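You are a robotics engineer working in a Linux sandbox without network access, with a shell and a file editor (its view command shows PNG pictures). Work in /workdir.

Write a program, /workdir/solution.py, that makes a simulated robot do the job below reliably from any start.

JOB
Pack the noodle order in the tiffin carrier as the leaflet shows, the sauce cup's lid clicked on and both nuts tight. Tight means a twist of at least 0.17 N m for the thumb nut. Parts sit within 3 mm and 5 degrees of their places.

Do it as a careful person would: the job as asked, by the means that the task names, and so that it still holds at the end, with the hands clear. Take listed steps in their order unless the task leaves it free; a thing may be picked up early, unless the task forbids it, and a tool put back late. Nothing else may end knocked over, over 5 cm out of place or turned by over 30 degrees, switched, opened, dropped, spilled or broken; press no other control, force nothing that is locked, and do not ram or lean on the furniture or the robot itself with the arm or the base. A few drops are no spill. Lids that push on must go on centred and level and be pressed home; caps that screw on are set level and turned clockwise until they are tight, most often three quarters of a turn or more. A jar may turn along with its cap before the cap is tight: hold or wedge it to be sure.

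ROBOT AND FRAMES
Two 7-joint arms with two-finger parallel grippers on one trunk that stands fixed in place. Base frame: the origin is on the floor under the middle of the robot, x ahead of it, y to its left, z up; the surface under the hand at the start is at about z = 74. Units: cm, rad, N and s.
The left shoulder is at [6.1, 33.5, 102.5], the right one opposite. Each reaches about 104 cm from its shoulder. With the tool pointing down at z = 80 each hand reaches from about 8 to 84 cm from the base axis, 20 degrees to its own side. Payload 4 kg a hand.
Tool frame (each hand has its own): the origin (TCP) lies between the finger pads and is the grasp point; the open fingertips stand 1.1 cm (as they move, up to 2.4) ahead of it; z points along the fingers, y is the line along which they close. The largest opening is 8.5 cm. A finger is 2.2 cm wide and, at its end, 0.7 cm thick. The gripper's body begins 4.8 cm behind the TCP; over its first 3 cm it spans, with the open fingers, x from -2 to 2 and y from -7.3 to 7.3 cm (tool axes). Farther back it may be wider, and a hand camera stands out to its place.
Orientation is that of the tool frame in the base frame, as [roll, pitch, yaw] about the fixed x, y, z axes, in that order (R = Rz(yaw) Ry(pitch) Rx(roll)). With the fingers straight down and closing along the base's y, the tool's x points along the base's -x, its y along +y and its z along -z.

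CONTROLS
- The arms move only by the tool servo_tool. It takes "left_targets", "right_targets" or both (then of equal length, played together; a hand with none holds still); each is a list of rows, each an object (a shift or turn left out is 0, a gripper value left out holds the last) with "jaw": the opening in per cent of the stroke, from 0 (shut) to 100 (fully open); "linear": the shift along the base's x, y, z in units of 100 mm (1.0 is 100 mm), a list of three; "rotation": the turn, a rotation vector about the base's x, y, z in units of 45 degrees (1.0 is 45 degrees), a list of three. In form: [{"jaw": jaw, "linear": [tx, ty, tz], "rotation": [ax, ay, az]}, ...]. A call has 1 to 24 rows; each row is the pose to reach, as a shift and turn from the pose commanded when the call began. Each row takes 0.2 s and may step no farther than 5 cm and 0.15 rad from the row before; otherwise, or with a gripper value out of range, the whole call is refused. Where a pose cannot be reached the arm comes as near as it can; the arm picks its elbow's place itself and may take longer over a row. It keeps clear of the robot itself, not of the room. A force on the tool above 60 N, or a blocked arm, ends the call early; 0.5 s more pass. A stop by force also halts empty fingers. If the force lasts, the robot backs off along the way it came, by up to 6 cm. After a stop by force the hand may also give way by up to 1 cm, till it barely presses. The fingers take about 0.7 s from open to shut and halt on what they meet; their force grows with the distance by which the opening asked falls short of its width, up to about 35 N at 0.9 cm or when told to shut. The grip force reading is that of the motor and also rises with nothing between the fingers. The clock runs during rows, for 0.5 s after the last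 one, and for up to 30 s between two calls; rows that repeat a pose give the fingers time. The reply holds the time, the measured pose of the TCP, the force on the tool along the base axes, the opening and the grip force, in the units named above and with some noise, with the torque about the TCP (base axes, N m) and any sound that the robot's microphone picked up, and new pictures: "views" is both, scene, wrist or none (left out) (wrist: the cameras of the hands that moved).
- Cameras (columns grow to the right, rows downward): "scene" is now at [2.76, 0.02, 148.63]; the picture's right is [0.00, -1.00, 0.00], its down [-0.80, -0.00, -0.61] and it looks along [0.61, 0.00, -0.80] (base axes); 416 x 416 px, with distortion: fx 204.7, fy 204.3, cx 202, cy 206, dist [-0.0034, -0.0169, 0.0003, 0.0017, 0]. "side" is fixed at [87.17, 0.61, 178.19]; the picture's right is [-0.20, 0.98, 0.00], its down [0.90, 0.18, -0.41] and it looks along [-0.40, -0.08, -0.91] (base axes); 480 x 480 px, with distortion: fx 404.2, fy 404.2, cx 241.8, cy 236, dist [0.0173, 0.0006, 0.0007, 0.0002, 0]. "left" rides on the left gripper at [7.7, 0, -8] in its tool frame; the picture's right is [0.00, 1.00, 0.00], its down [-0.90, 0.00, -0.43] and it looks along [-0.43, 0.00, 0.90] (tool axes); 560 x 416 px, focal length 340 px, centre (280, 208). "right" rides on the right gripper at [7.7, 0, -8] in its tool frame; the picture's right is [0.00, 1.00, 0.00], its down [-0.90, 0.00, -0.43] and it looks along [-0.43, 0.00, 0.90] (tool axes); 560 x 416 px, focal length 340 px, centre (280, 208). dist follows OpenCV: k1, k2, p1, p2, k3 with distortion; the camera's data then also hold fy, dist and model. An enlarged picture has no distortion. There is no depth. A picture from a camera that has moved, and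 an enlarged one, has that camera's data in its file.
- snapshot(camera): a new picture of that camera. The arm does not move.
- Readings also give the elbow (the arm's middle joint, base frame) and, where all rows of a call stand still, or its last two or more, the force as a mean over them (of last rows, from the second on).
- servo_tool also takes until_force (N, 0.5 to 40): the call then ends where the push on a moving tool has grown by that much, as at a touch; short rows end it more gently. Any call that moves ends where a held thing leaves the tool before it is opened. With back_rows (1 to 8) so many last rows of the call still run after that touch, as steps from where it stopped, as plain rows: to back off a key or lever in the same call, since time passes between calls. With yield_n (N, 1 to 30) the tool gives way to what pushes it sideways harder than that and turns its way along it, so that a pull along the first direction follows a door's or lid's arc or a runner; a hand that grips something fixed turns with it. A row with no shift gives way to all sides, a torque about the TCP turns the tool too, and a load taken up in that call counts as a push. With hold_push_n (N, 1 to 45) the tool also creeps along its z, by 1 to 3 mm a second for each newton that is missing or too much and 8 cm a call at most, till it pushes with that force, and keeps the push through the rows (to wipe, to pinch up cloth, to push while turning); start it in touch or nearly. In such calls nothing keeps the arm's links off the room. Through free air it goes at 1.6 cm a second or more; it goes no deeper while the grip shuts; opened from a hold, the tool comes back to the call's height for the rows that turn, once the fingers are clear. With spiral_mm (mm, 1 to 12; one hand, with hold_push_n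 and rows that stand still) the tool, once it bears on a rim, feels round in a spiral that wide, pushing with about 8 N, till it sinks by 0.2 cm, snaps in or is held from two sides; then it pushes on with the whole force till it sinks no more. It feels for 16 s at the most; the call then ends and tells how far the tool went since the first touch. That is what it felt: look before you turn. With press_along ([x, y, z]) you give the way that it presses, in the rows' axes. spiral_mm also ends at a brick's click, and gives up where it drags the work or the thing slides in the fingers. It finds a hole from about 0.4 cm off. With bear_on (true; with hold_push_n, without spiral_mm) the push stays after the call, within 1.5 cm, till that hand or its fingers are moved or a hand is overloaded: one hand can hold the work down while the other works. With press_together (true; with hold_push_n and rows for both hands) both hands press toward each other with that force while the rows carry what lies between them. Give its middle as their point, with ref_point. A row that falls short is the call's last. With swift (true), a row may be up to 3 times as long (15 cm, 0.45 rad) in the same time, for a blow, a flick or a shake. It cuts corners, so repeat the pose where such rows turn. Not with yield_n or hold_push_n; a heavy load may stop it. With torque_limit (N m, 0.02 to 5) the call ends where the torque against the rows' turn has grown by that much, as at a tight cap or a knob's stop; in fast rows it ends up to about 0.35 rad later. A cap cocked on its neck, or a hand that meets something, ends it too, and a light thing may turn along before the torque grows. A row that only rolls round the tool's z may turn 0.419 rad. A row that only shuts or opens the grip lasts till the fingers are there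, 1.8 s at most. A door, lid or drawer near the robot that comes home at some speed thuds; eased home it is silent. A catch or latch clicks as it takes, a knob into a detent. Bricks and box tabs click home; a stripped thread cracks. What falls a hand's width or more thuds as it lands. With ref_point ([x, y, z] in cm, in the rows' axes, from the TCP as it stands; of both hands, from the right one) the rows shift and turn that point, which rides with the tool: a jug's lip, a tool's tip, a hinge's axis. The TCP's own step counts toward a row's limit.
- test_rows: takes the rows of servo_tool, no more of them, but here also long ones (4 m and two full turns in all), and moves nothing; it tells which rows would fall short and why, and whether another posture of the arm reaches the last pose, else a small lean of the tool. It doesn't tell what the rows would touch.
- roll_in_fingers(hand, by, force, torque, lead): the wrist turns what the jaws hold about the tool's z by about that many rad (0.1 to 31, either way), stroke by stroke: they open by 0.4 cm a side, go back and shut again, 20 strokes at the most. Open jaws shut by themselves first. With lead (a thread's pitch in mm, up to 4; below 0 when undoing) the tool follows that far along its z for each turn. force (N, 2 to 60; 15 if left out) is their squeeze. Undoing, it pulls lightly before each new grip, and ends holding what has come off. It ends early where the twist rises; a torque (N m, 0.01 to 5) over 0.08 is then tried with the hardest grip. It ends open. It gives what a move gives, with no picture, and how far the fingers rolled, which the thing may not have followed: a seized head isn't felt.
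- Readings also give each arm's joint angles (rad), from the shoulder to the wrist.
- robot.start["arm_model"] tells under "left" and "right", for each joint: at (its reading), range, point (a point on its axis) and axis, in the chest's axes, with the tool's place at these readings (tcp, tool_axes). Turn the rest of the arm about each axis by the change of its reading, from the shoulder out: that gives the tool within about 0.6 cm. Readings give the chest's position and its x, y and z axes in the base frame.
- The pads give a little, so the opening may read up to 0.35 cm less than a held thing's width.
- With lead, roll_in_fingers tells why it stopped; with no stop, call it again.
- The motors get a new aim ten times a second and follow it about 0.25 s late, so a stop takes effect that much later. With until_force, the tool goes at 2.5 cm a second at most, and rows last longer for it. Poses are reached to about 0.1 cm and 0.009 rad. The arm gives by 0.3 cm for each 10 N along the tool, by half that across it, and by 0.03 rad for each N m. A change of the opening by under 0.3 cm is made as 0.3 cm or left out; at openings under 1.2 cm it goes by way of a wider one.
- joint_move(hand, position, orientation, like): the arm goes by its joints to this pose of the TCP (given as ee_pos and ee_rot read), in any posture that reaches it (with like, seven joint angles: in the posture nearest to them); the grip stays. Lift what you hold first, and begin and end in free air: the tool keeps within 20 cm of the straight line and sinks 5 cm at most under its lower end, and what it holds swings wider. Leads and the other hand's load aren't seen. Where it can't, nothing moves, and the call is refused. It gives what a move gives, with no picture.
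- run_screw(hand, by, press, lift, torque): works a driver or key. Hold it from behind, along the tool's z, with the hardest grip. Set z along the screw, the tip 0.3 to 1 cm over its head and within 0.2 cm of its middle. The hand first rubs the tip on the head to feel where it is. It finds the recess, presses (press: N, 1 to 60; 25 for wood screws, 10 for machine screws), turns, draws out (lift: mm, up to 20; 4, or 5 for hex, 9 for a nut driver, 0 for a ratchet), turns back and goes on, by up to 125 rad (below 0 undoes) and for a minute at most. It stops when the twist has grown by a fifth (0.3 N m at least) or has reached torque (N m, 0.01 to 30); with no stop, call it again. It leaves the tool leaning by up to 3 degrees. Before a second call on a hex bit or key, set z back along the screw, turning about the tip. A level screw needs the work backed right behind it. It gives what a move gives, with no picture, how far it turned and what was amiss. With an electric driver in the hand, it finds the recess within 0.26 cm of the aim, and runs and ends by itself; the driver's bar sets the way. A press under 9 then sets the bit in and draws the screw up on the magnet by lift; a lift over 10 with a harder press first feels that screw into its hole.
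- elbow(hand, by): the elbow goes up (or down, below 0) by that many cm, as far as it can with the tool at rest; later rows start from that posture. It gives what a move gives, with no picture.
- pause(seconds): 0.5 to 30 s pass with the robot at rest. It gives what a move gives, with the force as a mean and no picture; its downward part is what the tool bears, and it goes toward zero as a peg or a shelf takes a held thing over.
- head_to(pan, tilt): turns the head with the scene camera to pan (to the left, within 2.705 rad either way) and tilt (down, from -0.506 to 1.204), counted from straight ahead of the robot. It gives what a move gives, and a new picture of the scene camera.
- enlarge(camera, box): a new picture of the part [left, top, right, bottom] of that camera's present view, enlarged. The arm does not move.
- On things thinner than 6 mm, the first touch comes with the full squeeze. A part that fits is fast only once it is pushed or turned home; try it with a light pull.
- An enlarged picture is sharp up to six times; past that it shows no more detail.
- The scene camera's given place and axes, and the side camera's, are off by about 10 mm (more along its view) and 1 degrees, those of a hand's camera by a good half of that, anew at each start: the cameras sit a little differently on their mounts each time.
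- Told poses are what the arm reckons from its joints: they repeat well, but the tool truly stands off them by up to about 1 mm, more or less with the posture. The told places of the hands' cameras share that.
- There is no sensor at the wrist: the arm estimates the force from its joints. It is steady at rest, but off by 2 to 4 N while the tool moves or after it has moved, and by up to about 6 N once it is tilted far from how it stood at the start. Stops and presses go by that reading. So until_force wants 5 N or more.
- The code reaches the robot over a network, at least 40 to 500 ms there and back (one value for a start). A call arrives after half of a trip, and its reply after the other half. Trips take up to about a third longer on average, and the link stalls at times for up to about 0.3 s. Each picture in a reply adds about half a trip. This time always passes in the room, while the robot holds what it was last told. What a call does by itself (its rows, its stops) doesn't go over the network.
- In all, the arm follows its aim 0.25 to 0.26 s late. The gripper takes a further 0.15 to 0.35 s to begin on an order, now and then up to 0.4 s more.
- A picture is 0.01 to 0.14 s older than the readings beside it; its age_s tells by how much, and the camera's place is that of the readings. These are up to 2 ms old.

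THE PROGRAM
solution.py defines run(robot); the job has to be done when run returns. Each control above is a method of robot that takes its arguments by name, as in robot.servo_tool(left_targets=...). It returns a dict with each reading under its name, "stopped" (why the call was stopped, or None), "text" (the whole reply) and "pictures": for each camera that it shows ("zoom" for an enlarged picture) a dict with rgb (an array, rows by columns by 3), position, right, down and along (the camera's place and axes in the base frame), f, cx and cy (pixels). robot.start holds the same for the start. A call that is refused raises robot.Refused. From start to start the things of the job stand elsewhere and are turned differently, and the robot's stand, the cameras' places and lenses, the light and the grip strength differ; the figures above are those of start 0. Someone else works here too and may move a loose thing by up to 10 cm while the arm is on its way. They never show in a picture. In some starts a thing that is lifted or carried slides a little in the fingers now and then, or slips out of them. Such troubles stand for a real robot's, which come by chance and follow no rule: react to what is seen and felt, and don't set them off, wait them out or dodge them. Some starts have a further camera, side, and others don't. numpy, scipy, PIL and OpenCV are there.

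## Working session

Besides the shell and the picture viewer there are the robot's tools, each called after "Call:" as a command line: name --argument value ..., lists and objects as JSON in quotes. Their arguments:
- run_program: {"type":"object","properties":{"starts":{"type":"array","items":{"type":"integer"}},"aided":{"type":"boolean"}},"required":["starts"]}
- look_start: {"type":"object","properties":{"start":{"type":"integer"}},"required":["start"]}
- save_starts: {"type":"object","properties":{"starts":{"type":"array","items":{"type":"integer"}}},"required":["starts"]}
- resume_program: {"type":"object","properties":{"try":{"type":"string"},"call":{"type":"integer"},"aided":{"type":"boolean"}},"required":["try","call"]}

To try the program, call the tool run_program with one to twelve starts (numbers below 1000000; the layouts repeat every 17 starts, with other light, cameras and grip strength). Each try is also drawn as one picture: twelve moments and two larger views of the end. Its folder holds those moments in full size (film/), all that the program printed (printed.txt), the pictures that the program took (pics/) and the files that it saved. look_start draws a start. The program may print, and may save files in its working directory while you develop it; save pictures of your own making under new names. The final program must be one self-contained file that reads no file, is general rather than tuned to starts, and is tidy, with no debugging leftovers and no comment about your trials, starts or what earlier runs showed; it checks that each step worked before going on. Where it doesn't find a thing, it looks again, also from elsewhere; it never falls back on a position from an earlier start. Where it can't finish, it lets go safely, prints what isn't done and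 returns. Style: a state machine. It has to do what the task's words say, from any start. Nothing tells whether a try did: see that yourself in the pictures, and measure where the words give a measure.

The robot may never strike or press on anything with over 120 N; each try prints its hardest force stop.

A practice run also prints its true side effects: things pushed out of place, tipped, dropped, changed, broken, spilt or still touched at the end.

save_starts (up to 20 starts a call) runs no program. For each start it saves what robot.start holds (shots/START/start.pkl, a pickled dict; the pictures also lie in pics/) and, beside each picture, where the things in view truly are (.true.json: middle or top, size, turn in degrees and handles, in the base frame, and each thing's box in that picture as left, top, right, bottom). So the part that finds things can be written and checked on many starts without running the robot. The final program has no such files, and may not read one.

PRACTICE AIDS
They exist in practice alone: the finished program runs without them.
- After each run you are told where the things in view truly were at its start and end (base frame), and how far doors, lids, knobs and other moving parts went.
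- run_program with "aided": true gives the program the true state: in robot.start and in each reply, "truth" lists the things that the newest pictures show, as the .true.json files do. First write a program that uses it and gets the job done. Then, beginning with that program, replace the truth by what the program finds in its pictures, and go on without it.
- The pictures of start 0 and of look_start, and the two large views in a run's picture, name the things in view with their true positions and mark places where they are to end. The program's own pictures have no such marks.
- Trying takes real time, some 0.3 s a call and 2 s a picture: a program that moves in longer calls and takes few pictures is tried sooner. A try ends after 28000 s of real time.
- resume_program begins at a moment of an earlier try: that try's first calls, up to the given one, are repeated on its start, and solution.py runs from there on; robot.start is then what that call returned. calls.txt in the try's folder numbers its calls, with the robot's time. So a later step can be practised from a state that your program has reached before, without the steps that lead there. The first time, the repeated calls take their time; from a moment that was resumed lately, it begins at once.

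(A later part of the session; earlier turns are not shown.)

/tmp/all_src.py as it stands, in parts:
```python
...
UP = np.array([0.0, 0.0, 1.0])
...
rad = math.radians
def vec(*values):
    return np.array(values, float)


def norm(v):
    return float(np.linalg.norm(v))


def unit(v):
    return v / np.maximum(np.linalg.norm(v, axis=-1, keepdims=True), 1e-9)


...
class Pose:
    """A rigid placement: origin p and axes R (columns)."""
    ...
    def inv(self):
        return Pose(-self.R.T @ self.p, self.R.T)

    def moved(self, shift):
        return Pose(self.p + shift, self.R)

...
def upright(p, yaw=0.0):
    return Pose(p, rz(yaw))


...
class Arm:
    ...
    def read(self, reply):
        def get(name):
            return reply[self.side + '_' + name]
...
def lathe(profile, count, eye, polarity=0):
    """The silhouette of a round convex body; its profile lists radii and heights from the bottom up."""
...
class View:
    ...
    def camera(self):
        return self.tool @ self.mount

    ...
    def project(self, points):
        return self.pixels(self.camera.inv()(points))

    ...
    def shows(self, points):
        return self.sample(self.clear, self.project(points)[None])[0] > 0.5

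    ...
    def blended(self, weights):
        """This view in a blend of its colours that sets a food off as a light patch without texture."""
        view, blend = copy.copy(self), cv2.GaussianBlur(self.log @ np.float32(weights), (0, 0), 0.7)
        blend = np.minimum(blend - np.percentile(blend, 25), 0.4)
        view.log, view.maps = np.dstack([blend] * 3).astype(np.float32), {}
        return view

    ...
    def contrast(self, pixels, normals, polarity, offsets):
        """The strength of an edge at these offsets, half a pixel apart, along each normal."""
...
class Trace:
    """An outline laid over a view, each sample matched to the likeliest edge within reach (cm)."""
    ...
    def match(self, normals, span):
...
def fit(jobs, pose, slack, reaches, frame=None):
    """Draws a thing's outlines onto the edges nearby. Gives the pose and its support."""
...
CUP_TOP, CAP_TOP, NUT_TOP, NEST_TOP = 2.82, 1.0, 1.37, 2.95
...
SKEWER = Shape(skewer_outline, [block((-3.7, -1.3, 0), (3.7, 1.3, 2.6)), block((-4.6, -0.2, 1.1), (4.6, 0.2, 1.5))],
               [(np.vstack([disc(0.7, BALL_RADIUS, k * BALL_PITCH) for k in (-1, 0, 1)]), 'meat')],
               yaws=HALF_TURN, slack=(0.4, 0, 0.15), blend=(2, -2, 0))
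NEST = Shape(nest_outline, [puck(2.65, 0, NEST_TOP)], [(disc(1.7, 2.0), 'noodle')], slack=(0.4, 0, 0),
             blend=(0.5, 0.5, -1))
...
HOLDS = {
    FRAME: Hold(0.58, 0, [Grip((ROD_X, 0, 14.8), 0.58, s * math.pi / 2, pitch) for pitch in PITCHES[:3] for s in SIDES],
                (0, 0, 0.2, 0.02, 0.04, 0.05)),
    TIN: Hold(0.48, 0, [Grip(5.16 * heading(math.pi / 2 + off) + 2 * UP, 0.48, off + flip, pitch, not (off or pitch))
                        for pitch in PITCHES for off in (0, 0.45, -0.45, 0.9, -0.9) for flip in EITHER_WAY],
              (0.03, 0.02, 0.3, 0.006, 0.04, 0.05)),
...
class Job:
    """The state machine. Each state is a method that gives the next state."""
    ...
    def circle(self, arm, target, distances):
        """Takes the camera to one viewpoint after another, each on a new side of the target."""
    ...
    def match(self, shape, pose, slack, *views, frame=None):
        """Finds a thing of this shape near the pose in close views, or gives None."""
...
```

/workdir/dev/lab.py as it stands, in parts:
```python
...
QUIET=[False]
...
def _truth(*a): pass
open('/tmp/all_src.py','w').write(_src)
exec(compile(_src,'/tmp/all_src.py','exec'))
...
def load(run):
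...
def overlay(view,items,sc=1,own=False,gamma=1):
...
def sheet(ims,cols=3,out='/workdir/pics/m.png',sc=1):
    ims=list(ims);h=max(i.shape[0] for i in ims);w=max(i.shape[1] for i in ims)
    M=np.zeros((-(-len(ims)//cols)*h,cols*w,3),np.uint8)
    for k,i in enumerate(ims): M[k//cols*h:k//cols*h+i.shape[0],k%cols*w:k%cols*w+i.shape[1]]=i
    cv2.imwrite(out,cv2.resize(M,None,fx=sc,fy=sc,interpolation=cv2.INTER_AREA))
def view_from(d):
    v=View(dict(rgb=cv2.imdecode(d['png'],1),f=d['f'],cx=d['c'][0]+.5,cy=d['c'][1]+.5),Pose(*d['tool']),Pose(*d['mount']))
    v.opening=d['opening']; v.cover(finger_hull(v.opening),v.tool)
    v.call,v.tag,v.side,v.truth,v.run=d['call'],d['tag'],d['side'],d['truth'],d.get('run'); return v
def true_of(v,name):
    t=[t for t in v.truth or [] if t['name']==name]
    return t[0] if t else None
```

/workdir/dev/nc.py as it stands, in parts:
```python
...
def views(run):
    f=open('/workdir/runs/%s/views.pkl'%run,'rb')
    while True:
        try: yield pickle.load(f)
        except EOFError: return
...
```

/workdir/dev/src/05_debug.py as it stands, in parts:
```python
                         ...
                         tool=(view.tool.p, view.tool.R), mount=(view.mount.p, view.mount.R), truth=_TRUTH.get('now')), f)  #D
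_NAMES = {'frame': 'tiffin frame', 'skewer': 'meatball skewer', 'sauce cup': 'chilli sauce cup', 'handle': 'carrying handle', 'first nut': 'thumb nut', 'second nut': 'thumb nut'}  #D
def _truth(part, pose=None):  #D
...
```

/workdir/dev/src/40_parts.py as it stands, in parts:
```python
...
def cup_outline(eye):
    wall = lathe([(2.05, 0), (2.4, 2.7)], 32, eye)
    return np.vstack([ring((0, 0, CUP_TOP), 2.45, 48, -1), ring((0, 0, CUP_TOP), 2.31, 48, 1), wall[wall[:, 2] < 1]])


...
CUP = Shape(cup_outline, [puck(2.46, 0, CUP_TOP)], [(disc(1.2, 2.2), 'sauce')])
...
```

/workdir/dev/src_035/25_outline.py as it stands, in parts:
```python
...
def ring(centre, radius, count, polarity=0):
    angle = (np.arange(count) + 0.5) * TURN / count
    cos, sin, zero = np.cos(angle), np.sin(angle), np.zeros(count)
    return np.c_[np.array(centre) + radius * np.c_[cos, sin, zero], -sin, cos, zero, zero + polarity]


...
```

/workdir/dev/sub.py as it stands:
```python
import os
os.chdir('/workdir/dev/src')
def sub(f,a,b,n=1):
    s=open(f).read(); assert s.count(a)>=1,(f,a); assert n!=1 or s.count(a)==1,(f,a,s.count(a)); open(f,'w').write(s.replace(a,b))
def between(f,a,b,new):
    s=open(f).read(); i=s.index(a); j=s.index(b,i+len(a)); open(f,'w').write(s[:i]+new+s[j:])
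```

View /workdir/pics/m.png

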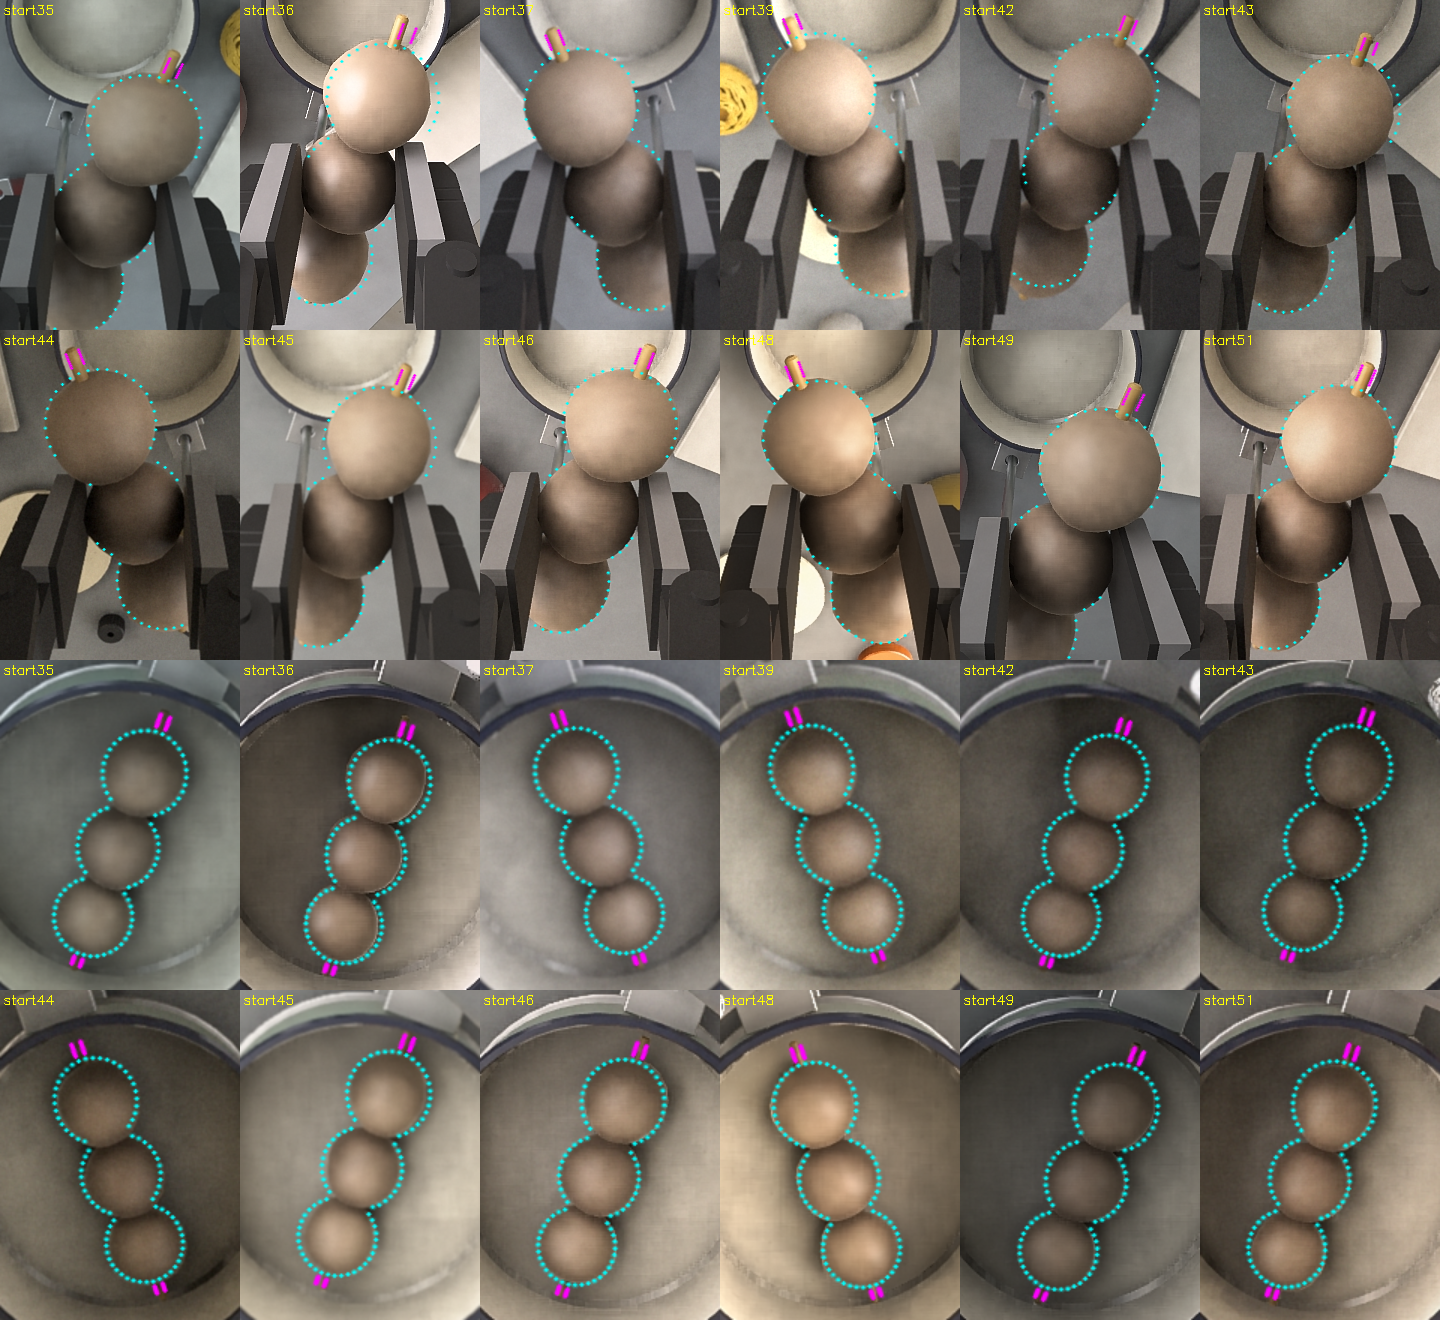

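```bash
cd /workdir; for r in runs/031_start* runs/030_start*; do echo "${r#runs/} strong: $(grep -o 'op 0.4[0-9] [0-9.]*' $r/log.txt | head -1)"; for w in skewer "noodle nest"; do awk -v w="== TAKE $w" -v e="== SET_IN $w" 'index($0,w){f=1} index($0,e){if(f){print "    " s; exit}} f&&/ op [2-5]\./&&!/ op [0-9.]+ 0\.[0-3] q/{match($0,/ op [0-9.]+ [0-9.]+/); s=s substr($0,RSTART+3,RLENGTH-3) (index($0,"left the tool")?" LEFT":"") ";"}' $r/log.txt; done; done
```

```text
031_start35 strong: op 0.48 21.9
     2.62 3.1; 2.62 4.1;
     5.25 3.7; 5.25 3.8;
031_start36 strong: op 0.48 39.3
     2.64 4.6 LEFT; 3.12 1.5 LEFT; 2.53 7.7; 2.53 7.6;
     4.93 1.0; 4.93 0.6; 5.13 5.1; 5.13 4.5;
031_start37 strong: op 0.48 37.3
     2.64 1.9 LEFT; 3.0 2.4 LEFT; 2.59 3.0;
     5.16 3.2; 5.16 2.9;
031_start39 strong: op 0.48 21.8
     2.65 2.6; 2.65 3.5;
     5.15 3.9; 5.15 3.4;
031_start42 strong: op 0.48 34.2
     2.74 5.0; 2.74 5.1;
     5.14 2.5; 5.14 2.6;
031_start43 strong: op 0.49 36.6
     2.55 1.4 LEFT; 2.51 7.9; 2.47 7.1;
     5.13 2.3; 5.13 1.8;
031_start44 strong: op 0.48 35.4
     2.62 3.0; 2.62 3.0;
     4.96 1.8; 4.96 2.4;
031_start45 strong: op 0.48 40.4
     2.93 2.1 LEFT; 2.55 0.9; 2.4 3.7 LEFT; 2.44 1.7 LEFT; 2.4 3.0;
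031_start46 strong: op 0.48 19.7
     2.63 3.0; 2.63 2.7;
     5.11 3.7; 5.11 3.7;
031_start48 strong: op 0.48 21.5
     2.64 4.6; 2.64 2.8;
     5.2 2.8; 5.2 2.8; 5.2 2.5; 5.2 2.9; 5.16 3.3; 5.16 3.4;
031_start49 strong: op 0.48 36.1
     2.64 4.3 LEFT; 2.56 10.9; 2.56 10.3;
     5.12 4.6; 5.12 5.0;
031_start51 strong: op 0.48 41.3
     2.56 4.3 LEFT; 2.56 1.1 LEFT; 2.52 6.1; 2.52 6.3;
     5.12 4.8; 5.12 5.2;
030_start34 strong: op 0.48 40.9
     2.64 2.8; 2.64 3.9;
     5.2 2.5; 5.2 2.9;
030_start38 strong: op 0.49 21.8
     2.59 4.5; 2.59 4.0;
     5.08 5.6; 5.08 5.3;
030_start40 strong: op 0.48 19.8
     2.65 4.6; 2.65 4.3;
     5.17 2.2; 5.17 2.8;
030_start47 strong: op 0.49 28.2
     2.65 2.3; 2.65 2.7;
     4.97 23.7 LEFT; 5.16 1.9 LEFT; 5.21 4.1; 5.21 3.5;
030_start50 strong: op 0.49 31.6
     2.61 3.0; 2.61 3.7;
     5.05 3.9; 5.05 4.5;
030_start7 strong: op 0.49 27.4
     2.65 2.4 LEFT; 2.57 24.8; 2.65 3.1; 2.65 3.3;
     5.08 4.3; 5.08 4.6;
```

```bash
cd /workdir; for r in runs/031_start* runs/030_start*; do awk -v r=${r#runs/} '/==/{tag=$4" "$5" "$6; if($4!="SET_IN"&&$4!="SET_ON"&&$4!="THREAD")tag=""; n=0} tag!=""&&/ match /{m=$0} tag!=""&&/TRUTH/&&m!=""{ s=m; sub(/.*moved \[/,"",s); split(s,a,/[] ]+/); i=(a[1]=="")?2:1; d=sqrt(a[i]^2+a[i+1]^2+a[i+2]^2); if(d>0.22){ t=$0; sub(/.*TRUTH [a-z ]*/,"",t); mm=m; sub(/^ *[0-9]+ +[0-9.]+ +match/,"",mm); gsub(/ +/," ",mm); print r,$1,tag,mm,"|",t}; m=""}' $r/log.txt; done | cut -c1-230
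```

```text
031_start35 133 SET_IN noodle nest  0.95 <61.32 -5.04 94.46 yaw -151.8 tilt 20.1> moved [-0.56 0.12 -0.08] [ 7.42 18.49 -0.7 ] | [61.8, -5.2, 95.9] -133.0 15 [93.6, 98.2]
031_start36 92 THREAD green tin  0.48 <65.52 -7.14 75.10 yaw 89.8 tilt 4.7> moved [ 0.08 -0.24 0. ] [ -4.55 -2.15 -16.54] | [65.3, -6.9, 77.7] -73.0 4 [74.5, 80.9]
031_start36 113 SET_IN skewer wall  0.76 <65.31 -6.83 94.42 yaw 107.5 tilt 1.7> moved [-0.05 0.18 -0.22] [1.59 1.1 0.76] | [65.2, -6.9, 95.8] 107.0 0 [94.5, 97.1]
031_start36 231 SET_IN sauce cup  0.55 <65.20 -6.85 94.07 yaw 166.9 tilt 1.4> moved [-0.24 0.08 -0.6 ] [-0.5 -1.42 -0.01] | [65.3, -6.9, 96.1] 49.0 0 [94.6, 97.5]
031_start37 147 SET_IN noodle nest  1.00 <58.35 -2.74 94.32 yaw -164.4 tilt 10.3> moved [ 0.09 0.05 -0.26] [ 3.18 -9.64 -0.07] | [58.2, -2.8, 96.0] -119.0 14 [93.7, 98.3]
031_start37 191 SET_IN sauce cup  0.54 <57.86 -2.93 93.88 yaw -164.5 tilt 1.2> moved [-0.34 -0.07 -0.66] [ 0.3 -1.29 -0.01] | [58.1, -2.9, 96.0] -173.0 1 [94.5, 97.4]
031_start39 168 SET_IN noodle nest  0.95 <62.36 -6.45 94.44 yaw 149.0 tilt 2.3> moved [-0.15 0.09 -0.16] [ 1.09 2.1 -0.01] | [62.4, -6.4, 96.0] -92.0 0 [94.6, 97.5]
031_start39 264 SET_IN sauce cup  0.57 <62.27 -6.70 94.03 yaw -150.2 tilt 1.8> moved [-0.27 -0.17 -0.65] [ 0.52 -1.69 0.01] | [62.5, -6.5, 96.1] 20.0 0 [94.6, 97.5]
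031_start42 162 SET_IN noodle nest  1.00 <56.41 4.92 94.45 yaw 166.4 tilt 2.0> moved [-0.18 -0.01 -0.19] [-1.37 1.39 -0.03] | [56.4, 5.0, 96.0] -125.0 1 [94.5, 97.4]
031_start42 212 SET_IN sauce cup  0.55 <56.36 5.03 93.96 yaw 166.8 tilt 1.9> moved [-0.32 0.04 -0.66] [-0.61 -1.72 -0.01] | [56.6, 5.0, 96.0] -60.0 0 [94.6, 97.4]
031_start43 88 SET_IN skewer wall  0.83 <59.90 1.90 94.28 yaw 108.8 tilt 2.8> moved [-0.1 0.24 -0.24] [2.2 1.59 0.64] | [59.9, 1.7, 95.8] 109.0 5 [94.4, 97.3]
031_start43 120 THREAD yellow tin  0.69 <59.83 1.66 94.28 yaw 113.9 tilt 0.6> moved [-0.04 -0.01 -0.24] [0.14 0.55 6.22] | [59.9, 1.6, 96.8] -66.0 1 [94.1, 99.5]
031_start43 162 SET_IN noodle nest  0.97 <59.89 1.83 94.38 yaw 138.6 tilt 3.2> moved [-0.18 0.13 -0.18] [1.54 2.69 0.01] | [59.9, 1.8, 96.0] 158.0 0 [94.5, 97.4]
031_start43 208 SET_IN sauce cup  0.55 <59.75 1.72 94.05 yaw 168.0 tilt 2.3> moved [-0.25 0.05 -0.56] [-0.5 -2.03 0.02] | [60.1, 1.7, 96.0] -128.0 0 [94.6, 97.4]
031_start44 147 SET_IN noodle nest  0.94 <62.30 -4.37 94.27 yaw 163.5 tilt 6.6> moved [-0.37 0.08 -0.34] [-0.24 6.8 0.07] | [62.5, -4.4, 96.0] 80.0 0 [94.6, 97.5]
031_start44 191 SET_IN sauce cup  0.56 <62.43 -4.35 93.96 yaw 164.4 tilt 1.6> moved [-0.22 0.09 -0.66] [-0.18 -1.81 0.01] | [62.6, -4.4, 96.0] -62.0 0 [94.6, 97.4]
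031_start45 108 SET_IN skewer wall  0.76 <57.54 -0.43 94.05 yaw 87.9 tilt 7.8> moved [-0.14 0.56 -0.56] [ 7.42 2.3 -0.64] | [57.7, -0.9, 95.9] 89.0 1 [94.6, 97.3]
031_start46 149 SET_IN noodle nest  0.97 <62.30 -6.46 94.30 yaw 150.3 tilt 3.2> moved [-0.22 0.15 -0.27] [ 2.16 2.4 -0.01] | [62.4, -6.5, 95.9] 55.0 0 [94.4, 97.3]
031_start46 170 THREAD red tin  0.45 <62.60 -6.54 94.21 yaw 88.9 tilt 1.9> moved [ 0.02 0.04 -0.44] [ 2.05 0.24 -1.75] | [62.5, -6.7, 97.2] 90.0 0 [94.5, 99.8]
031_start48 207 SET_IN noodle nest  0.84 <61.08 -7.58 94.33 yaw -159.5 tilt 3.8> moved [-0.23 -0.05 -0.22] [-0.14 3.75 0.03] | [61.2, -7.6, 95.9] 137.0 0 [94.4, 97.3]
031_start48 227 THREAD red tin  0.79 <61.20 -7.51 93.97 yaw 75.8 tilt 0.3> moved [ 0. -0. -0.56] [ 0.33 0.04 -3.71] | [61.2, -7.5, 96.6] -105.0 1 [93.9, 99.3]
031_start48 235 THREAD red tin  0.70 <61.32 -7.87 84.39 yaw 79.3 tilt 4.2> moved [ 0.04 -0.24 -0.38] [-3.77 0.34 -0.67] | [61.3, -7.7, 87.5] -101.0 7 [83.8, 91.2]
031_start48 238 THREAD red tin  0.75 <61.27 -7.64 84.57 yaw 79.8 tilt 1.4> moved [ 0.01 -0.12 0.23] [-1.08 -0.24 -0.21] | [61.2, -7.6, 87.3] -100.0 2 [84.4, 90.1]
031_start48 254 SET_IN sauce cup  0.46 <61.02 -7.87 93.97 yaw -160.1 tilt 4.8> moved [-0.1 -0.31 -0.59] [-2.6 -3.52 0.1 ] | [61.2, -7.7, 96.0] -16.0 5 [94.3, 97.7]
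031_start48 307 SET_IN tiffin lid  0.97 <61.13 -7.59 94.22 yaw 169.5 tilt 0.3> moved [ 0.01 0. -0.35] [ 0.04 0.28 -0. ] | [61.1, -7.6, 95.4] -35.0 0 [94.2, 96.7]
031_start48 328 THREAD handle wall  0.80 <60.90 -7.65 94.52 yaw -100.4 tilt 3.5> moved [-0.32 0.01 -0.09] [-0.52 3. 0.41] | [61.1, -7.6, 98.0] 79.0 4 [94.4, 101.7]
031_start51 244 THREAD yellow tin  0.77 <58.56 0.23 79.86 yaw 94.1 tilt 2.8> moved [-0.01 0.12 0.25] [2.89 0.01 2.21] | [58.5, 0.1, 82.5] 94.0 4 [79.4, 85.7]
031_start51 262 SET_IN noodle nest  0.92 <58.61 0.07 94.35 yaw 151.7 tilt 10.7> moved [ 0.09 0.03 -0.2 ] [ -2.46 -10.18 0.1 ] | [58.4, 0.1, 96.0] -35.0 15 [93.7, 98.2]
030_start34 169 SET_IN noodle nest  0.92 <58.31 3.44 94.41 yaw 161.3 tilt 12.1> moved [ 0.19 0.02 -0.12] [ -0.85 -12.15 0.15] | [58.0, 3.4, 96.0] -25.0 14 [93.7, 98.2]
030_start34 216 SET_IN sauce cup  0.53 <57.83 3.36 93.94 yaw 161.5 tilt 1.9> moved [-0.25 0.08 -0.68] [-0.56 -1.65 0.01] | [58.1, 3.2, 96.0] -51.0 0 [94.6, 97.4]
030_start34 278 THREAD handle wall  0.79 <57.60 3.19 94.50 yaw 101.4 tilt 4.1> moved [-0.39 0.01 -0.11] [ 0.78 4.13 -0.16] | [57.8, 3.2, 98.0] 102.0 4 [94.4, 101.7]
030_start34 305 SET_ON first nut  1.00 <56.48 10.16 94.33 yaw 131.8 tilt 0.6> moved [-0.12 0.13 -0.14] [ 0.22 0.19 -0. ] | [56.6, 10.0, 95.2] 102.0 0 [94.5, 95.9]
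030_start38 132 THREAD yellow tin  0.81 <57.59 -1.27 94.18 yaw 93.7 tilt 0.3> moved [-0.02 -0. -0.33] [0.16 0.26 3.83] | [57.7, -1.2, 96.8] 94.0 0 [94.1, 99.5]
030_start38 155 SET_IN noodle nest  0.92 <57.63 -1.39 94.39 yaw -149.9 tilt 3.6> moved [-0.19 -0.14 -0.19] [-1.47 3.07 0.05] | [57.7, -1.3, 96.0] -65.0 0 [94.6, 97.5]
030_start38 220 SET_IN sauce cup  0.55 <57.45 -1.19 93.95 yaw 150.6 tilt 1.6> moved [-0.27 0.1 -0.63] [-0.76 -1.36 0. ] | [57.7, -1.3, 96.0] -154.0 0 [94.6, 97.4]
030_start40 174 SET_IN sauce cup  0.54 <58.86 -2.52 94.03 yaw -178.8 tilt 1.4> moved [-0.25 -0.03 -0.59] [-0.49 -1.41 0.01] | [59.1, -2.6, 96.0] 98.0 1 [94.6, 97.5]
030_start47 153 SET_IN noodle nest  0.97 <57.94 -5.15 94.39 yaw 148.3 tilt 18.6> moved [-0.03 0.52 -0.12] [18.8 -1.83 -0.07] | [57.9, -5.6, 95.9] 169.0 16 [93.7, 98.0]
030_start47 208 SET_IN sauce cup  0.54 <57.69 -5.95 93.94 yaw -153.0 tilt 1.9> moved [-0.18 -0.1 -0.58] [ 1.08 -1.52 0. ] | [58.0, -5.9, 95.9] -68.0 0 [94.5, 97.4]
030_start50 157 SET_IN noodle nest  0.97 <62.85 5.99 94.45 yaw 149.3 tilt 3.1> moved [-0.16 0.1 -0.12] [ 1.68 2.66 -0.04] | [62.9, 5.8, 96.0] 173.0 0 [94.6, 97.5]
030_start7 183 SET_IN noodle nest  0.97 <58.35 -1.80 94.37 yaw -152.8 tilt 3.5> moved [-0.22 -0.14 -0.16] [-1.63 3.14 -0.09] | [58.4, -1.6, 96.0] -71.0 0 [94.5, 97.4]
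030_start7 231 SET_IN sauce cup  0.54 <58.32 -1.93 93.93 yaw -152.7 tilt 1.9> moved [-0.26 -0.19 -0.63] [ 0.47 -1.69 -0. ] | [58.5, -1.7, 96.0] 123.0 0 [94.6, 97.4]
```

```bash
cd /workdir; for r in runs/031_start*; do awk -v r=${r#runs/031_start} '/== SET_IN sauce/{f=1;next} /==/{if(f&&$4!="CHECK"){f=0}; if($4=="CHECK"&&f){f=2}} f==1&&/ match /{s=$0; sub(/^ *[0-9]+ +[0-9.]+ +match/,"",s); sub(/<.*>/,"",s); gsub(/ +/," ",s); printf "%s %s", r, s} f==2&&/ERROR/{s=$0; sub(/.*ERROR/,"",s); sub(/base.*/,"",s); print s; f=0}' $r/log.txt; done | cut -c1-220; cd dev; cat > /tmp/v.py <<'EOF'
from lab import *
ims=[]
for s in (36,37,48):
  for v in load('031_start%d'%s):
    if v.tag=='SET_IN sauce cup' and v.f>345:
        t=true_of(v,'chilli sauce cup'); p=upright(vec(*t['centre'][:2],t['foot_top_z'][0]),0)
        ims.append(overlay(v,[(cup_outline,p)],1)); break
sheet(ims,3)
EOF
./py /tmp/v.py
```

```text
35  0.77 moved [-0. -0.01 0.01] [-0.17 -0.13 0. ] sauce cup <-0.08 -0.14 0.00 yaw -0.0 tilt 0.0> 
36  0.68 moved [ 0.02 -0.01 0.01] [-0.58 -2.87 -0.01]36  0.55 moved [-0.24 0.08 -0.6 ] [-0.5 -1.42 -0.01] sauce cup <-0.19 -0.05 -0.03 yaw 0.0 tilt 0.0> 
37  0.73 moved [-0.09 -0.02 -0.04] [ 0.1 0.1 -0. ]37  0.54 moved [-0.34 -0.07 -0.66] [ 0.3 -1.29 -0.01] sauce cup <-0.06 0.00 -0.04 yaw 0.0 tilt 0.0> 
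39  0.74 moved [-0.02 -0.03 -0. ] [-0.05 -0.13 0. ]39  0.57 moved [-0.27 -0.17 -0.65] [ 0.52 -1.69 0.01] sauce cup <-0.00 0.04 0.01 yaw 0.0 tilt 0.0> 
42  0.65 moved [-0.06 0. -0.03] [-0.1 -0.17 -0. ]42  0.55 moved [-0.32 0.04 -0.66] [-0.61 -1.72 -0.01] sauce cup <0.03 -0.14 0.01 yaw 0.0 tilt 0.0> 
43  0.66 moved [ 0.02 -0.02 0.03] [-0.18 -0.12 -0. ]43  0.55 moved [-0.25 0.05 -0.56] [-0.5 -2.03 0.02] sauce cup <-0.04 -0.05 0.01 yaw -0.0 tilt 0.0> 
44  0.70 moved [ 0.01 0. -0.02] [-0.08 -0.19 0. ]44  0.56 moved [-0.22 0.09 -0.66] [-0.18 -1.81 0.01] sauce cup <0.02 0.03 -0.01 yaw 0.0 tilt 0.0> 
46  0.75 moved [-0.02 -0.03 0. ] [-0.04 -0.05 0. ] sauce cup <-0.07 -0.06 -0.04 yaw -0.0 tilt 0.0> 
48  0.38 moved [-0.01 0.06 -0.11] [-0.18 -0.77 0.01]48  0.46 moved [-0.1 -0.31 -0.59] [-2.6 -3.52 0.1 ] sauce cup <-0.31 -0.03 -0.03 yaw 0.0 tilt 0.0> 
49  0.84 moved [-0.02 -0.01 0.03] [-0.21 0.34 -0. ] sauce cup <0.01 0.03 0.01 yaw 0.0 tilt 0.0> 
51  0.77 moved [-0. -0. -0.02] [-0.07 0.22 0. ] sauce cup <0.01 -0.11 -0.05 yaw 0.0 tilt 0.0> 
```

View /workdir/pics/m.png

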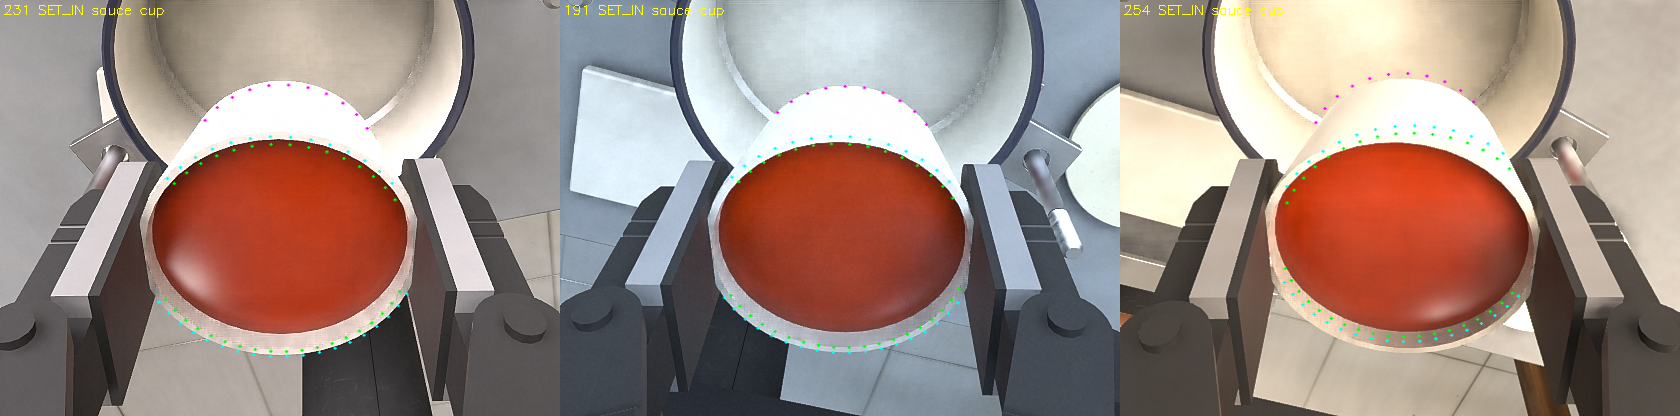

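```bash
cd /workdir/dev; cat src/25_outline.py | head -70; cat > /tmp/c.py <<'EOF'
from lab import *
import pickle
D=[]
for path in sorted(glob.glob('/workdir/runs/03[01]_start*/views.pkl')):
    run=path.split('/')[-2]
    with open(path,'rb') as f:
        while True:
            try: d=pickle.load(f)
            except EOFError: break
            w=d['tag'].split(' ',1)
            if len(w)>1 and w[1] in('skewer','sauce cup','noodle nest','cup lid') and w[0] in('TAKE','SET_IN','CHECK','SIGHT') and d['f']>345 and d.get('truth'):
                d['run']=run; D.append(d)
pickle.dump(D,open('/workdir/dev/food_views.pkl','wb')); print(len(D))
EOF
./py /tmp/c.py; rm skewer_views.pkl; cat > /tmp/v.py <<'EOF'
from lab import *
import pickle
D=pickle.load(open('/workdir/dev/food_views.pkl','rb'))
QUIET[0]=True
for d in D:
    if d['tag']=='SET_IN sauce cup':
        v=view_from(d); t=true_of(v,'chilli sauce cup')
        if t['tilt']: continue
        p=upright(vec(*t['centre'][:2],t['centre'][2]-CUP_TOP/2),0)
        p,sh=fit([(cup_outline,v)],p,(.1,.1,.03,0,0,0),(.1,.06,.04))
        best=[]
        for z in np.arange(2.0,2.8,.03):
            r=2.31-(CUP_TOP-z)*.13
            def o(eye):
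                e=ring((0,0,z),r,48,1); return e[e[:,:2]@unit(eye[:2])<-1]
            tr=Trace(o,p,v,.03); best.append((np.mean(v.contrast(tr.pixels,(lambda g:g/np.linalg.norm(g,axis=1,keepdims=True))((tr.gain@v.camera.R)[:,:2]),tr.polarity,np.array([0.]))),z))
        print(d['run'],'%.2f'%sh,'sauce z %.2f'%max(best)[1],'%.2f'%max(best)[0])
EOF
./py /tmp/v.py
```

```text
# ---------------------------------------------------------------- outlines
#
# An outline is a function of the eye's place, in the thing's axes. It gives an array with one row
# for each sample of an edge: its point, its tangent and its polarity (1: brighter on the outer
# side, -1: darker there, 0: either).

def ring(centre, radius, count, polarity=0):
    angle = (np.arange(count) + 0.5) * TURN / count
    cos, sin, zero = np.cos(angle), np.sin(angle), np.zeros(count)
    return np.c_[np.array(centre) + radius * np.c_[cos, sin, zero], -sin, cos, zero, zero + polarity]


def line(a, b, count, polarity=0):
    a, b = vec(*a), vec(*b)
    share = (np.arange(count)[:, None] + 0.5) / count
    return np.c_[a + share * (b - a), np.tile(unit(b - a), (count, 1)), np.full(count, polarity)]


def shifted(edges, *shift):
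    return edges + np.r_[shift, 0, 0, 0, 0]


def flank(edges, radius, eye):
    """One side of a tube round these edges."""
    return np.c_[edges[:, :3] + radius * unit(np.cross(edges[:, :3] - eye, edges[:, 3:6])), edges[:, 3:]]


def lathe(profile, count, eye, polarity=0):
    """The silhouette of a round convex body; its profile lists radii and heights from the bottom up."""
    profile, edges = np.array(profile), ring((0, 0, 0), 1, count, polarity)
    widening, rise = np.diff(profile, axis=0).T
    shown = ((edges[:, :2] @ eye[:2])[:, None] - profile[:-1, 0]) * rise > (eye[2] - profile[:-1, 1]) * widening
    radius, height = profile[np.c_[shown, np.ones(count)].argmax(1)].T
    return np.c_[edges[:, :2] * radius[:, None], height, edges[:, 3:]]


def bun(radius, height):
    """The profile of a flattened ball that is fuller above than below."""
    levels = -np.cos(np.linspace(0.2, 2.94, 24))
    return [(radius * (1 - abs(z) ** power) ** (1 / power), height * (1 + z) / 2)
            for z, power in zip(levels, np.where(levels > 0, 2.9, 2.3))]


def tab(side, inner, outer, half_width, top, thickness, count, eye):
    """The three free edges of a flat tab on the x axis, with the lower edges that show."""
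    corners = [(side * x, side * y, top) for x, y in
               ((inner, -half_width), (outer, -half_width), (outer, half_width), (inner, half_width))]
    edges = np.vstack([line(a, b, count) for a, b in zip(corners, corners[1:])])
    facing = (unit(eye - edges[:, :3]) * np.cross(edges[:, 3:6], UP)).sum(1) > 0.15
    return np.vstack([edges, shifted(edges[facing], 0, 0, -thickness)])


def behind_drum(points, eye, radius, top):
    """Which points an upright drum at the origin hides from an eye above it."""
    ray = eye - points
    rise = np.clip((top - points[:, 2]) / np.maximum(ray[:, 2], 1e-6), 0, 1)
    nearest = -(points[:, :2] * ray[:, :2]).sum(1) / np.maximum((ray[:, :2] ** 2).sum(1), 1e-9)
    passing = points[:, :2] + np.clip(nearest, 0, rise)[:, None] * ray[:, :2]
    return (points[:, 2] < top) & (np.linalg.norm(passing, axis=1) < radius)


def behind_rod(points, eye, a, b, radius):
    """Which points a thick rod from a to b hides."""
    beads = np.linspace(a, b, 9) - eye
    sight = points - eye
    apart = np.linalg.norm(np.cross(beads, unit(sight)[:, None]), axis=2)
    return (apart < radius).any(1)
333
030_start34 0.73 sauce z 2.48 0.41
030_start38 0.74 sauce z 2.48 0.55
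030_start47 0.64 sauce z 2.48 0.40
030_start50 0.77 sauce z 2.48 0.49
030_start7 0.71 sauce z 2.48 0.37
031_start36 0.38 sauce z 2.30 0.16
031_start39 0.74 sauce z 2.48 0.36
031_start42 0.64 sauce z 2.48 0.31
031_start43 0.27 sauce z 2.54 0.12
031_start44 0.69 sauce z 2.48 0.41
031_start46 0.71 sauce z 2.48 0.47
031_start49 0.82 sauce z 2.48 0.44
031_start51 0.78 sauce z 2.48 0.55
```

```bash
cd /workdir/dev; cat > /tmp/e.py <<'EOF'
from sub import *
between('40_parts.py','def cup_outline','def cap_outline','''def cup_outline(eye):
    wall, sauce = lathe([(2.05, 0), (2.4, 2.7)], 32, eye), ring((0, 0, 2.48), 2.266, 48, 1)
    at_rim = sauce[:, :2] + (eye[:2] - sauce[:, :2]) * (CUP_TOP - 2.48) / max(1.0, eye[2] - 2.48)
    return np.vstack([ring((0, 0, CUP_TOP), 2.45, 48, -1), ring((0, 0, CUP_TOP), 2.31, 48, 1), wall[wall[:, 2] < 1],
                      sauce[np.linalg.norm(at_rim, axis=1) < 2.28]])


''')
EOF
(cd src; ../py /tmp/e.py); cat > /tmp/v.py <<'EOF'
from lab import *
import pickle
D=pickle.load(open('/workdir/dev/food_views.pkl','rb'))
QUIET[0]=True
def old(eye):
    wall = lathe([(2.05, 0), (2.4, 2.7)], 32, eye)
    return np.vstack([ring((0, 0, CUP_TOP), 2.45, 48, -1), ring((0, 0, CUP_TOP), 2.31, 48, 1), wall[wall[:, 2] < 1]])
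rng=np.random.default_rng(1)
LOG=[]
import lab
lab.dbg=lambda *a: LOG.append(a[0][9:])
R={}
for d in D:
    if d['tag'] in('SET_IN sauce cup','TAKE sauce cup','CHECK sauce cup','SIGHT cup lid'):
        v=view_from(d); t=true_of(v,'chilli sauce cup'); c=vec(*t['centre'])
        if not v.shows(c[None])[0] and d['tag'][:3]!='SET': continue
        p=upright(c-CUP_TOP/2*UP,0)
        for name,o in (('old',old),('new',cup_outline)):
            CUP.outline=o; LOG.clear()
            if d['tag'][:3]=='SET':
                b=p.moved(vec(0,0,.25)) if int(d['call'])%2 else p; along=unit(np.cross(v.tool.R[:,1],UP))
                h=Pose(b((0,0,HOLDS[CUP].grips[0].pose.p[2]-1.6)),np.c_[along,np.cross(UP,along),UP])
                q=Job.match(None,CUP,b,HOLDS[CUP].play,v,frame=h)
            else: q=Job.match(None,CUP,p.moved(vec(.2,-.2,0)),(.4,.4,0,0,0,0),v)
            e=q(CUP_TOP/2*UP)-c if q else vec(9,9,9)
            R.setdefault((d['tag'],name),[]).append((norm(e[:2]),abs(e[2]),max(map(float,LOG))))
            if d['tag'][:3]=='SET': print(d['run'][-2:],name,t['tilt'],LOG,e.round(2),'%.1f'%math.degrees(q.tilt) if q else '',end='\n' if name=='new' else '   |  ')
for k,a in sorted(R.items()): a=np.array(a); print(k,len(a),'mean',a.mean(0),'max',a.max(0)[:2],'min share',a[:,2].min())
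EOF
./py /tmp/v.py
```

```text
34 old 0 ['0.73', '0.43'] [-0.03  0.08 -0.01] 0.4   |  34 new 0 ['0.79'] [-0.03  0.08 -0.02] 0.4
38 old 0 ['0.74', '0.54'] [-0.01  0.02 -0.02] 0.2   |  38 new 0 ['0.80'] [-0.01  0.02 -0.02] 0.2
40 old 1 ['0.73', '0.57'] [0.   0.1  0.03] 0.4   |  40 new 1 ['0.78'] [0.   0.1  0.03] 0.4
47 old 0 ['0.64', '0.54'] [-0.09  0.06  0.06] 0.3   |  47 new 0 ['0.72', '0.71'] [-0.09  0.06  0.06] 0.3
50 old 0 ['0.77'] [0.05 0.05 0.06] 0.2   |  50 new 0 ['0.81'] [0.05 0.05 0.06] 0.1
t7 old 0 ['0.71', '0.56'] [ 0.06 -0.05 -0.01] 0.2   |  t7 new 0 ['0.77'] [ 0.06 -0.06 -0.02] 0.2
35 old 1 ['0.79'] [-0.    0.02 -0.  ] 0.3   |  35 new 1 ['0.84'] [-0.    0.02 -0.  ] 0.4
36 old 0 ['0.70', '0.53'] [ 0.11 -0.03 -0.03] 0.3   |  36 new 0 ['0.76'] [ 0.12 -0.03 -0.03] 0.3
37 old 1 ['0.74', '0.52'] [ 0.02  0.01 -0.09] 0.4   |  37 new 1 ['0.79'] [ 0.02  0.01 -0.09] 0.4
39 old 0 ['0.74', '0.55'] [ 0.01 -0.05 -0.01] 0.3   |  39 new 0 ['0.80'] [ 0.01 -0.06 -0.02] 0.3
42 old 0 ['0.64', '0.53'] [ 0.   -0.01 -0.01] 0.3   |  42 new 0 ['0.71', '0.71'] [ 0.   -0.01 -0.01] 0.4
43 old 0 ['0.63', '0.57'] [-0.08 -0.04  0.05] 0.4   |  43 new 0 ['0.71', '0.71'] [-0.08 -0.04  0.04] 0.4
44 old 0 ['0.69', '0.56'] [ 0.06 -0.03  0.01] 0.2   |  44 new 0 ['0.76'] [ 0.06 -0.03  0.  ] 0.3
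46 old 0 ['0.71', '0.59'] [ 0.02  0.07 -0.02] 0.3   |  46 new 0 ['0.77'] [ 0.03  0.07 -0.01] 0.3
48 old 5 ['0.52', '0.46'] [ 0.01 -0.01  0.  ] 1.4   |  48 new 5 ['0.60', '0.34'] [ 0.01 -0.01  0.  ] 1.5
49 old 0 ['0.82'] [-0.04  0.06  0.07] 0.4   |  49 new 0 ['0.86'] [-0.04  0.06  0.07] 0.4
51 old 0 ['0.79'] [-0.09  0.01 -0.02] 0.3   |  51 new 0 ['0.83'] [-0.09  0.01 -0.02] 0.3
('CHECK sauce cup', 'new') 19 mean [0.074 0.    0.967] max [0.157 0.   ] min share 0.86
('CHECK sauce cup', 'old') 19 mean [0.074 0.    0.97 ] max [0.154 0.   ] min share 0.9
('SET_IN sauce cup', 'new') 17 mean [0.065 0.03  0.771] max [0.119 0.086] min share 0.6
('SET_IN sauce cup', 'old') 17 mean [0.064 0.029 0.711] max [0.118 0.087] min share 0.52
('SIGHT cup lid', 'new') 18 mean [0.071 0.    0.982] max [0.166 0.   ] min share 0.91
('SIGHT cup lid', 'old') 18 mean [0.071 0.    0.978] max [0.165 0.   ] min share 0.9
('TAKE sauce cup', 'new') 20 mean [0.07  0.    0.933] max [0.12 0.  ] min share 0.84
('TAKE sauce cup', 'old') 20 mean [0.069 0.    0.916] max [0.121 0.   ] min share 0.8
```

```bash
cd /workdir/dev; cat > /tmp/v.py <<'EOF'
from lab import *
import pickle,lab
D=pickle.load(open('/workdir/dev/food_views.pkl','rb'))
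LOG=[]
lab.dbg=lambda *a: LOG.append(a[0][9:])
rng=np.random.default_rng(0)
src=open('/tmp/all_src.py').read()
import inspect,textwrap
exec(textwrap.dedent(inspect.getsource(Job.match)).replace('0.45','0.1'),lab.__dict__)
for shape,name,tag in ((SKEWER,'meatball skewer','skewer'),(NEST,'noodle nest','noodle nest')):
  for kind in ('CHECK','SIGHT','TAKE'):
    out=[]
    for d in D:
      if d['tag']==kind+' '+tag:
        v=view_from(d); LOG.clear()
        if kind=='SIGHT':
            t=true_of(v,'green tin' if shape is SKEWER else 'yellow tin'); p=upright(vec(*t['centre'][:2],t['foot_top_z'][0]+.7),rad(t['yaw']))
        else:
            t=true_of(v,name); p=upright(vec(*t['centre'][:2],t['foot_top_z'][0]),rad(t['yaw']))
        if not v.shows(p.p[None])[0]: continue
        q=lab.match(None,shape,p.moved(vec(*rng.normal(size=2)*.15,0)),shape.slack if kind=='TAKE' else (.6,.6,0,0,0,0 if shape.round else .1),v)
        e=(p.inv()@q) if q else None
        out.append('%s:%s'%(d['run'].split('start')[1],max(LOG))+('(%.2f %.2f)'%tuple(e.p[:2]) if kind=='CHECK' else ''))
    print(tag,kind,' '.join(out))
EOF
./py /tmp/v.py
```

```text
skewer CHECK 34:0.88(-0.17 0.07) 38:0.87(-0.05 0.08) 40:0.86(-0.09 -0.09) 47:0.89(-0.05 0.02) 50:0.79(-0.16 -0.03) 50:0.77(-0.19 0.10) 7:0.79(0.12 0.11) 35:0.88(-0.02 0.04) 36:0.70(-0.09 -0.13) 37:0.71(0.05 0.02) 39:0.79(0.10 0.06) 42:0.80(0.05 -0.02) 43:0.63(-0.14 -0.01) 43:0.66(-0.08 -0.01) 44:0.81(-0.14 -0.06) 45:0.44(-0.16 0.02) 45:0.46(-0.07 0.12) 45:0.40(0.02 -0.01) 45:0.42(-0.05 0.12) 46:0.84(0.07 -0.02) 48:0.81(-0.03 -0.05) 49:0.85(0.00 -0.08) 49:0.84(0.03 -0.00) 51:0.78(0.05 0.05) 51:0.73(0.02 0.03) 51:0.72(0.02 0.04) 51:0.75(-0.02 0.03) 51:0.72(-0.01 0.06)
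skewer SIGHT 34:0.19 38:0.00 40:0.00 47:0.11 50:0.16 7:0.00 7:0.10 35:0.00 36:0.18 37:0.10 39:0.00 42:0.12 43:0.09 44:0.03 45:0.00 46:0.09 48:0.06 49:0.00 51:0.06
skewer TAKE 34:0.80 38:0.83 40:0.84 47:0.86 50:0.91 7:0.78 7:0.82 35:0.85 36:0.82 37:0.83 39:0.80 42:0.97 43:0.77 44:0.80 45:0.84 46:0.82 48:0.95 49:0.85 51:0.88
noodle nest CHECK 34:0.54(0.06 0.03) 38:0.52(0.15 0.09) 40:0.50(0.08 -0.18) 47:0.50(-0.07 -0.02) 47:0.50(-0.15 -0.03) 50:0.52(-0.12 -0.10) 7:0.52(0.18 0.07) 35:0.50(-0.01 0.09) 36:0.62(0.09 0.10) 37:0.52(-0.08 0.06) 39:0.52(0.21 -0.04) 42:0.54(-0.02 0.15) 43:0.46(0.05 0.00) 44:0.88(-0.09 -0.13) 46:0.54(0.09 -0.07) 48:0.50(-0.06 0.01) 49:0.52(0.01 0.08) 51:0.52(-0.00 0.06)
noodle nest SIGHT 34:0.04 38:0.12 40:0.17 47:0.04 47:0.10 50:0.04 7:0.12 35:0.04 36:0.10 36:0.12 37:0.15 39:0.12 42:0.04 43:0.04 43:0.08 44:0.12 46:0.12 48:0.12 49:0.15 51:0.06
noodle nest TAKE 34:0.96 38:1.00 40:1.00 47:0.96 47:1.00 50:1.00 7:1.00 35:1.00 36:1.00 36:0.98 37:0.94 39:1.00 42:0.98 43:1.00 43:1.00 44:1.00 46:1.00 48:0.98 48:1.00 49:1.00 51:0.92
```

```bash
cd /workdir/dev; cat > /tmp/v.py <<'EOF'
from lab import *
import pickle,lab
D=pickle.load(open('/workdir/dev/food_views.pkl','rb')); QUIET[0]=True
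ims=[];ims2=[]
for d in D:
    if d['tag']=='CHECK noodle nest' and d['run'][-2:] in('43','39','44','36','40'):
        v=view_from(d); t=true_of(v,'noodle nest'); p=upright(vec(*t['centre'][:2],t['foot_top_z'][0]),0)
        q=Job.match(None,NEST,p,(.6,.6,0,0,0,0),v) or p; b=v.blended(NEST.blend); tr=Trace(nest_outline,q,b,.04)
        c=v.project(q(1.5*UP)[None])[0].astype(int); s=3
        im=cv2.resize(v.rgb[...,::-1].copy(),None,fx=s,fy=s,interpolation=cv2.INTER_CUBIC)
        im2=cv2.resize(np.clip(b.log*400+60,0,255).astype('uint8'),None,fx=s,fy=s,interpolation=cv2.INTER_CUBIC)
        for px,ok in zip(tr.pixels,tr.borne_out):
            for i in(im,im2): cv2.circle(i,tuple(((px+.5)*s).astype(int)),1,(0,255,0) if ok else (0,0,255),-1)
        cut=lambda i:cv2.resize(i[(c[1]-70)*s:(c[1]+70)*s,(c[0]-70)*s:(c[0]+70)*s],(320,320),interpolation=cv2.INTER_AREA)
        ims.append(cut(im));ims2.append(cut(im2)); print(d['run'],t['tilt'],np.round(tr.miss,1)[::3])
sheet(ims+ims2,len(ims))
EOF
./py /tmp/v.py
```

```text
030_start40 0 [ 0.7 -0.  -0.2  0.  -0.3  0.   0.7  0.9  1.9  2.4  0.5 -2.5 -2.5 -1.   2.2  1.8]
031_start36 0 [ 0.1  1.7  2.3  1.4 -0.  -0.8 -1.1 -0.5  0.2  1.5  1.8  0.6 -0.7 -1.8 -1.7 -0.5]
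031_start39 0 [-0.6 -0.2  0.1 -0.   0.2  0.9  1.9  2.6 -2.5 -1.  -2.  -2.5  2.6  1.6  0.7  0.2]
031_start43 0 [ 0.1 -0.8  0.1  0.2  1.1  1.6  2.2 -0.5 -2.5 -0.5 -2.5 -2.5  2.   0.6  0.  -0.3]
031_start44 0 [ 0.5 -0.5 -1.  -1.9 -1.5 -0.5  0.4  1.2  1.   0.  -0.5 -0.9 -0.6 -0.1  0.8  1.2]
```

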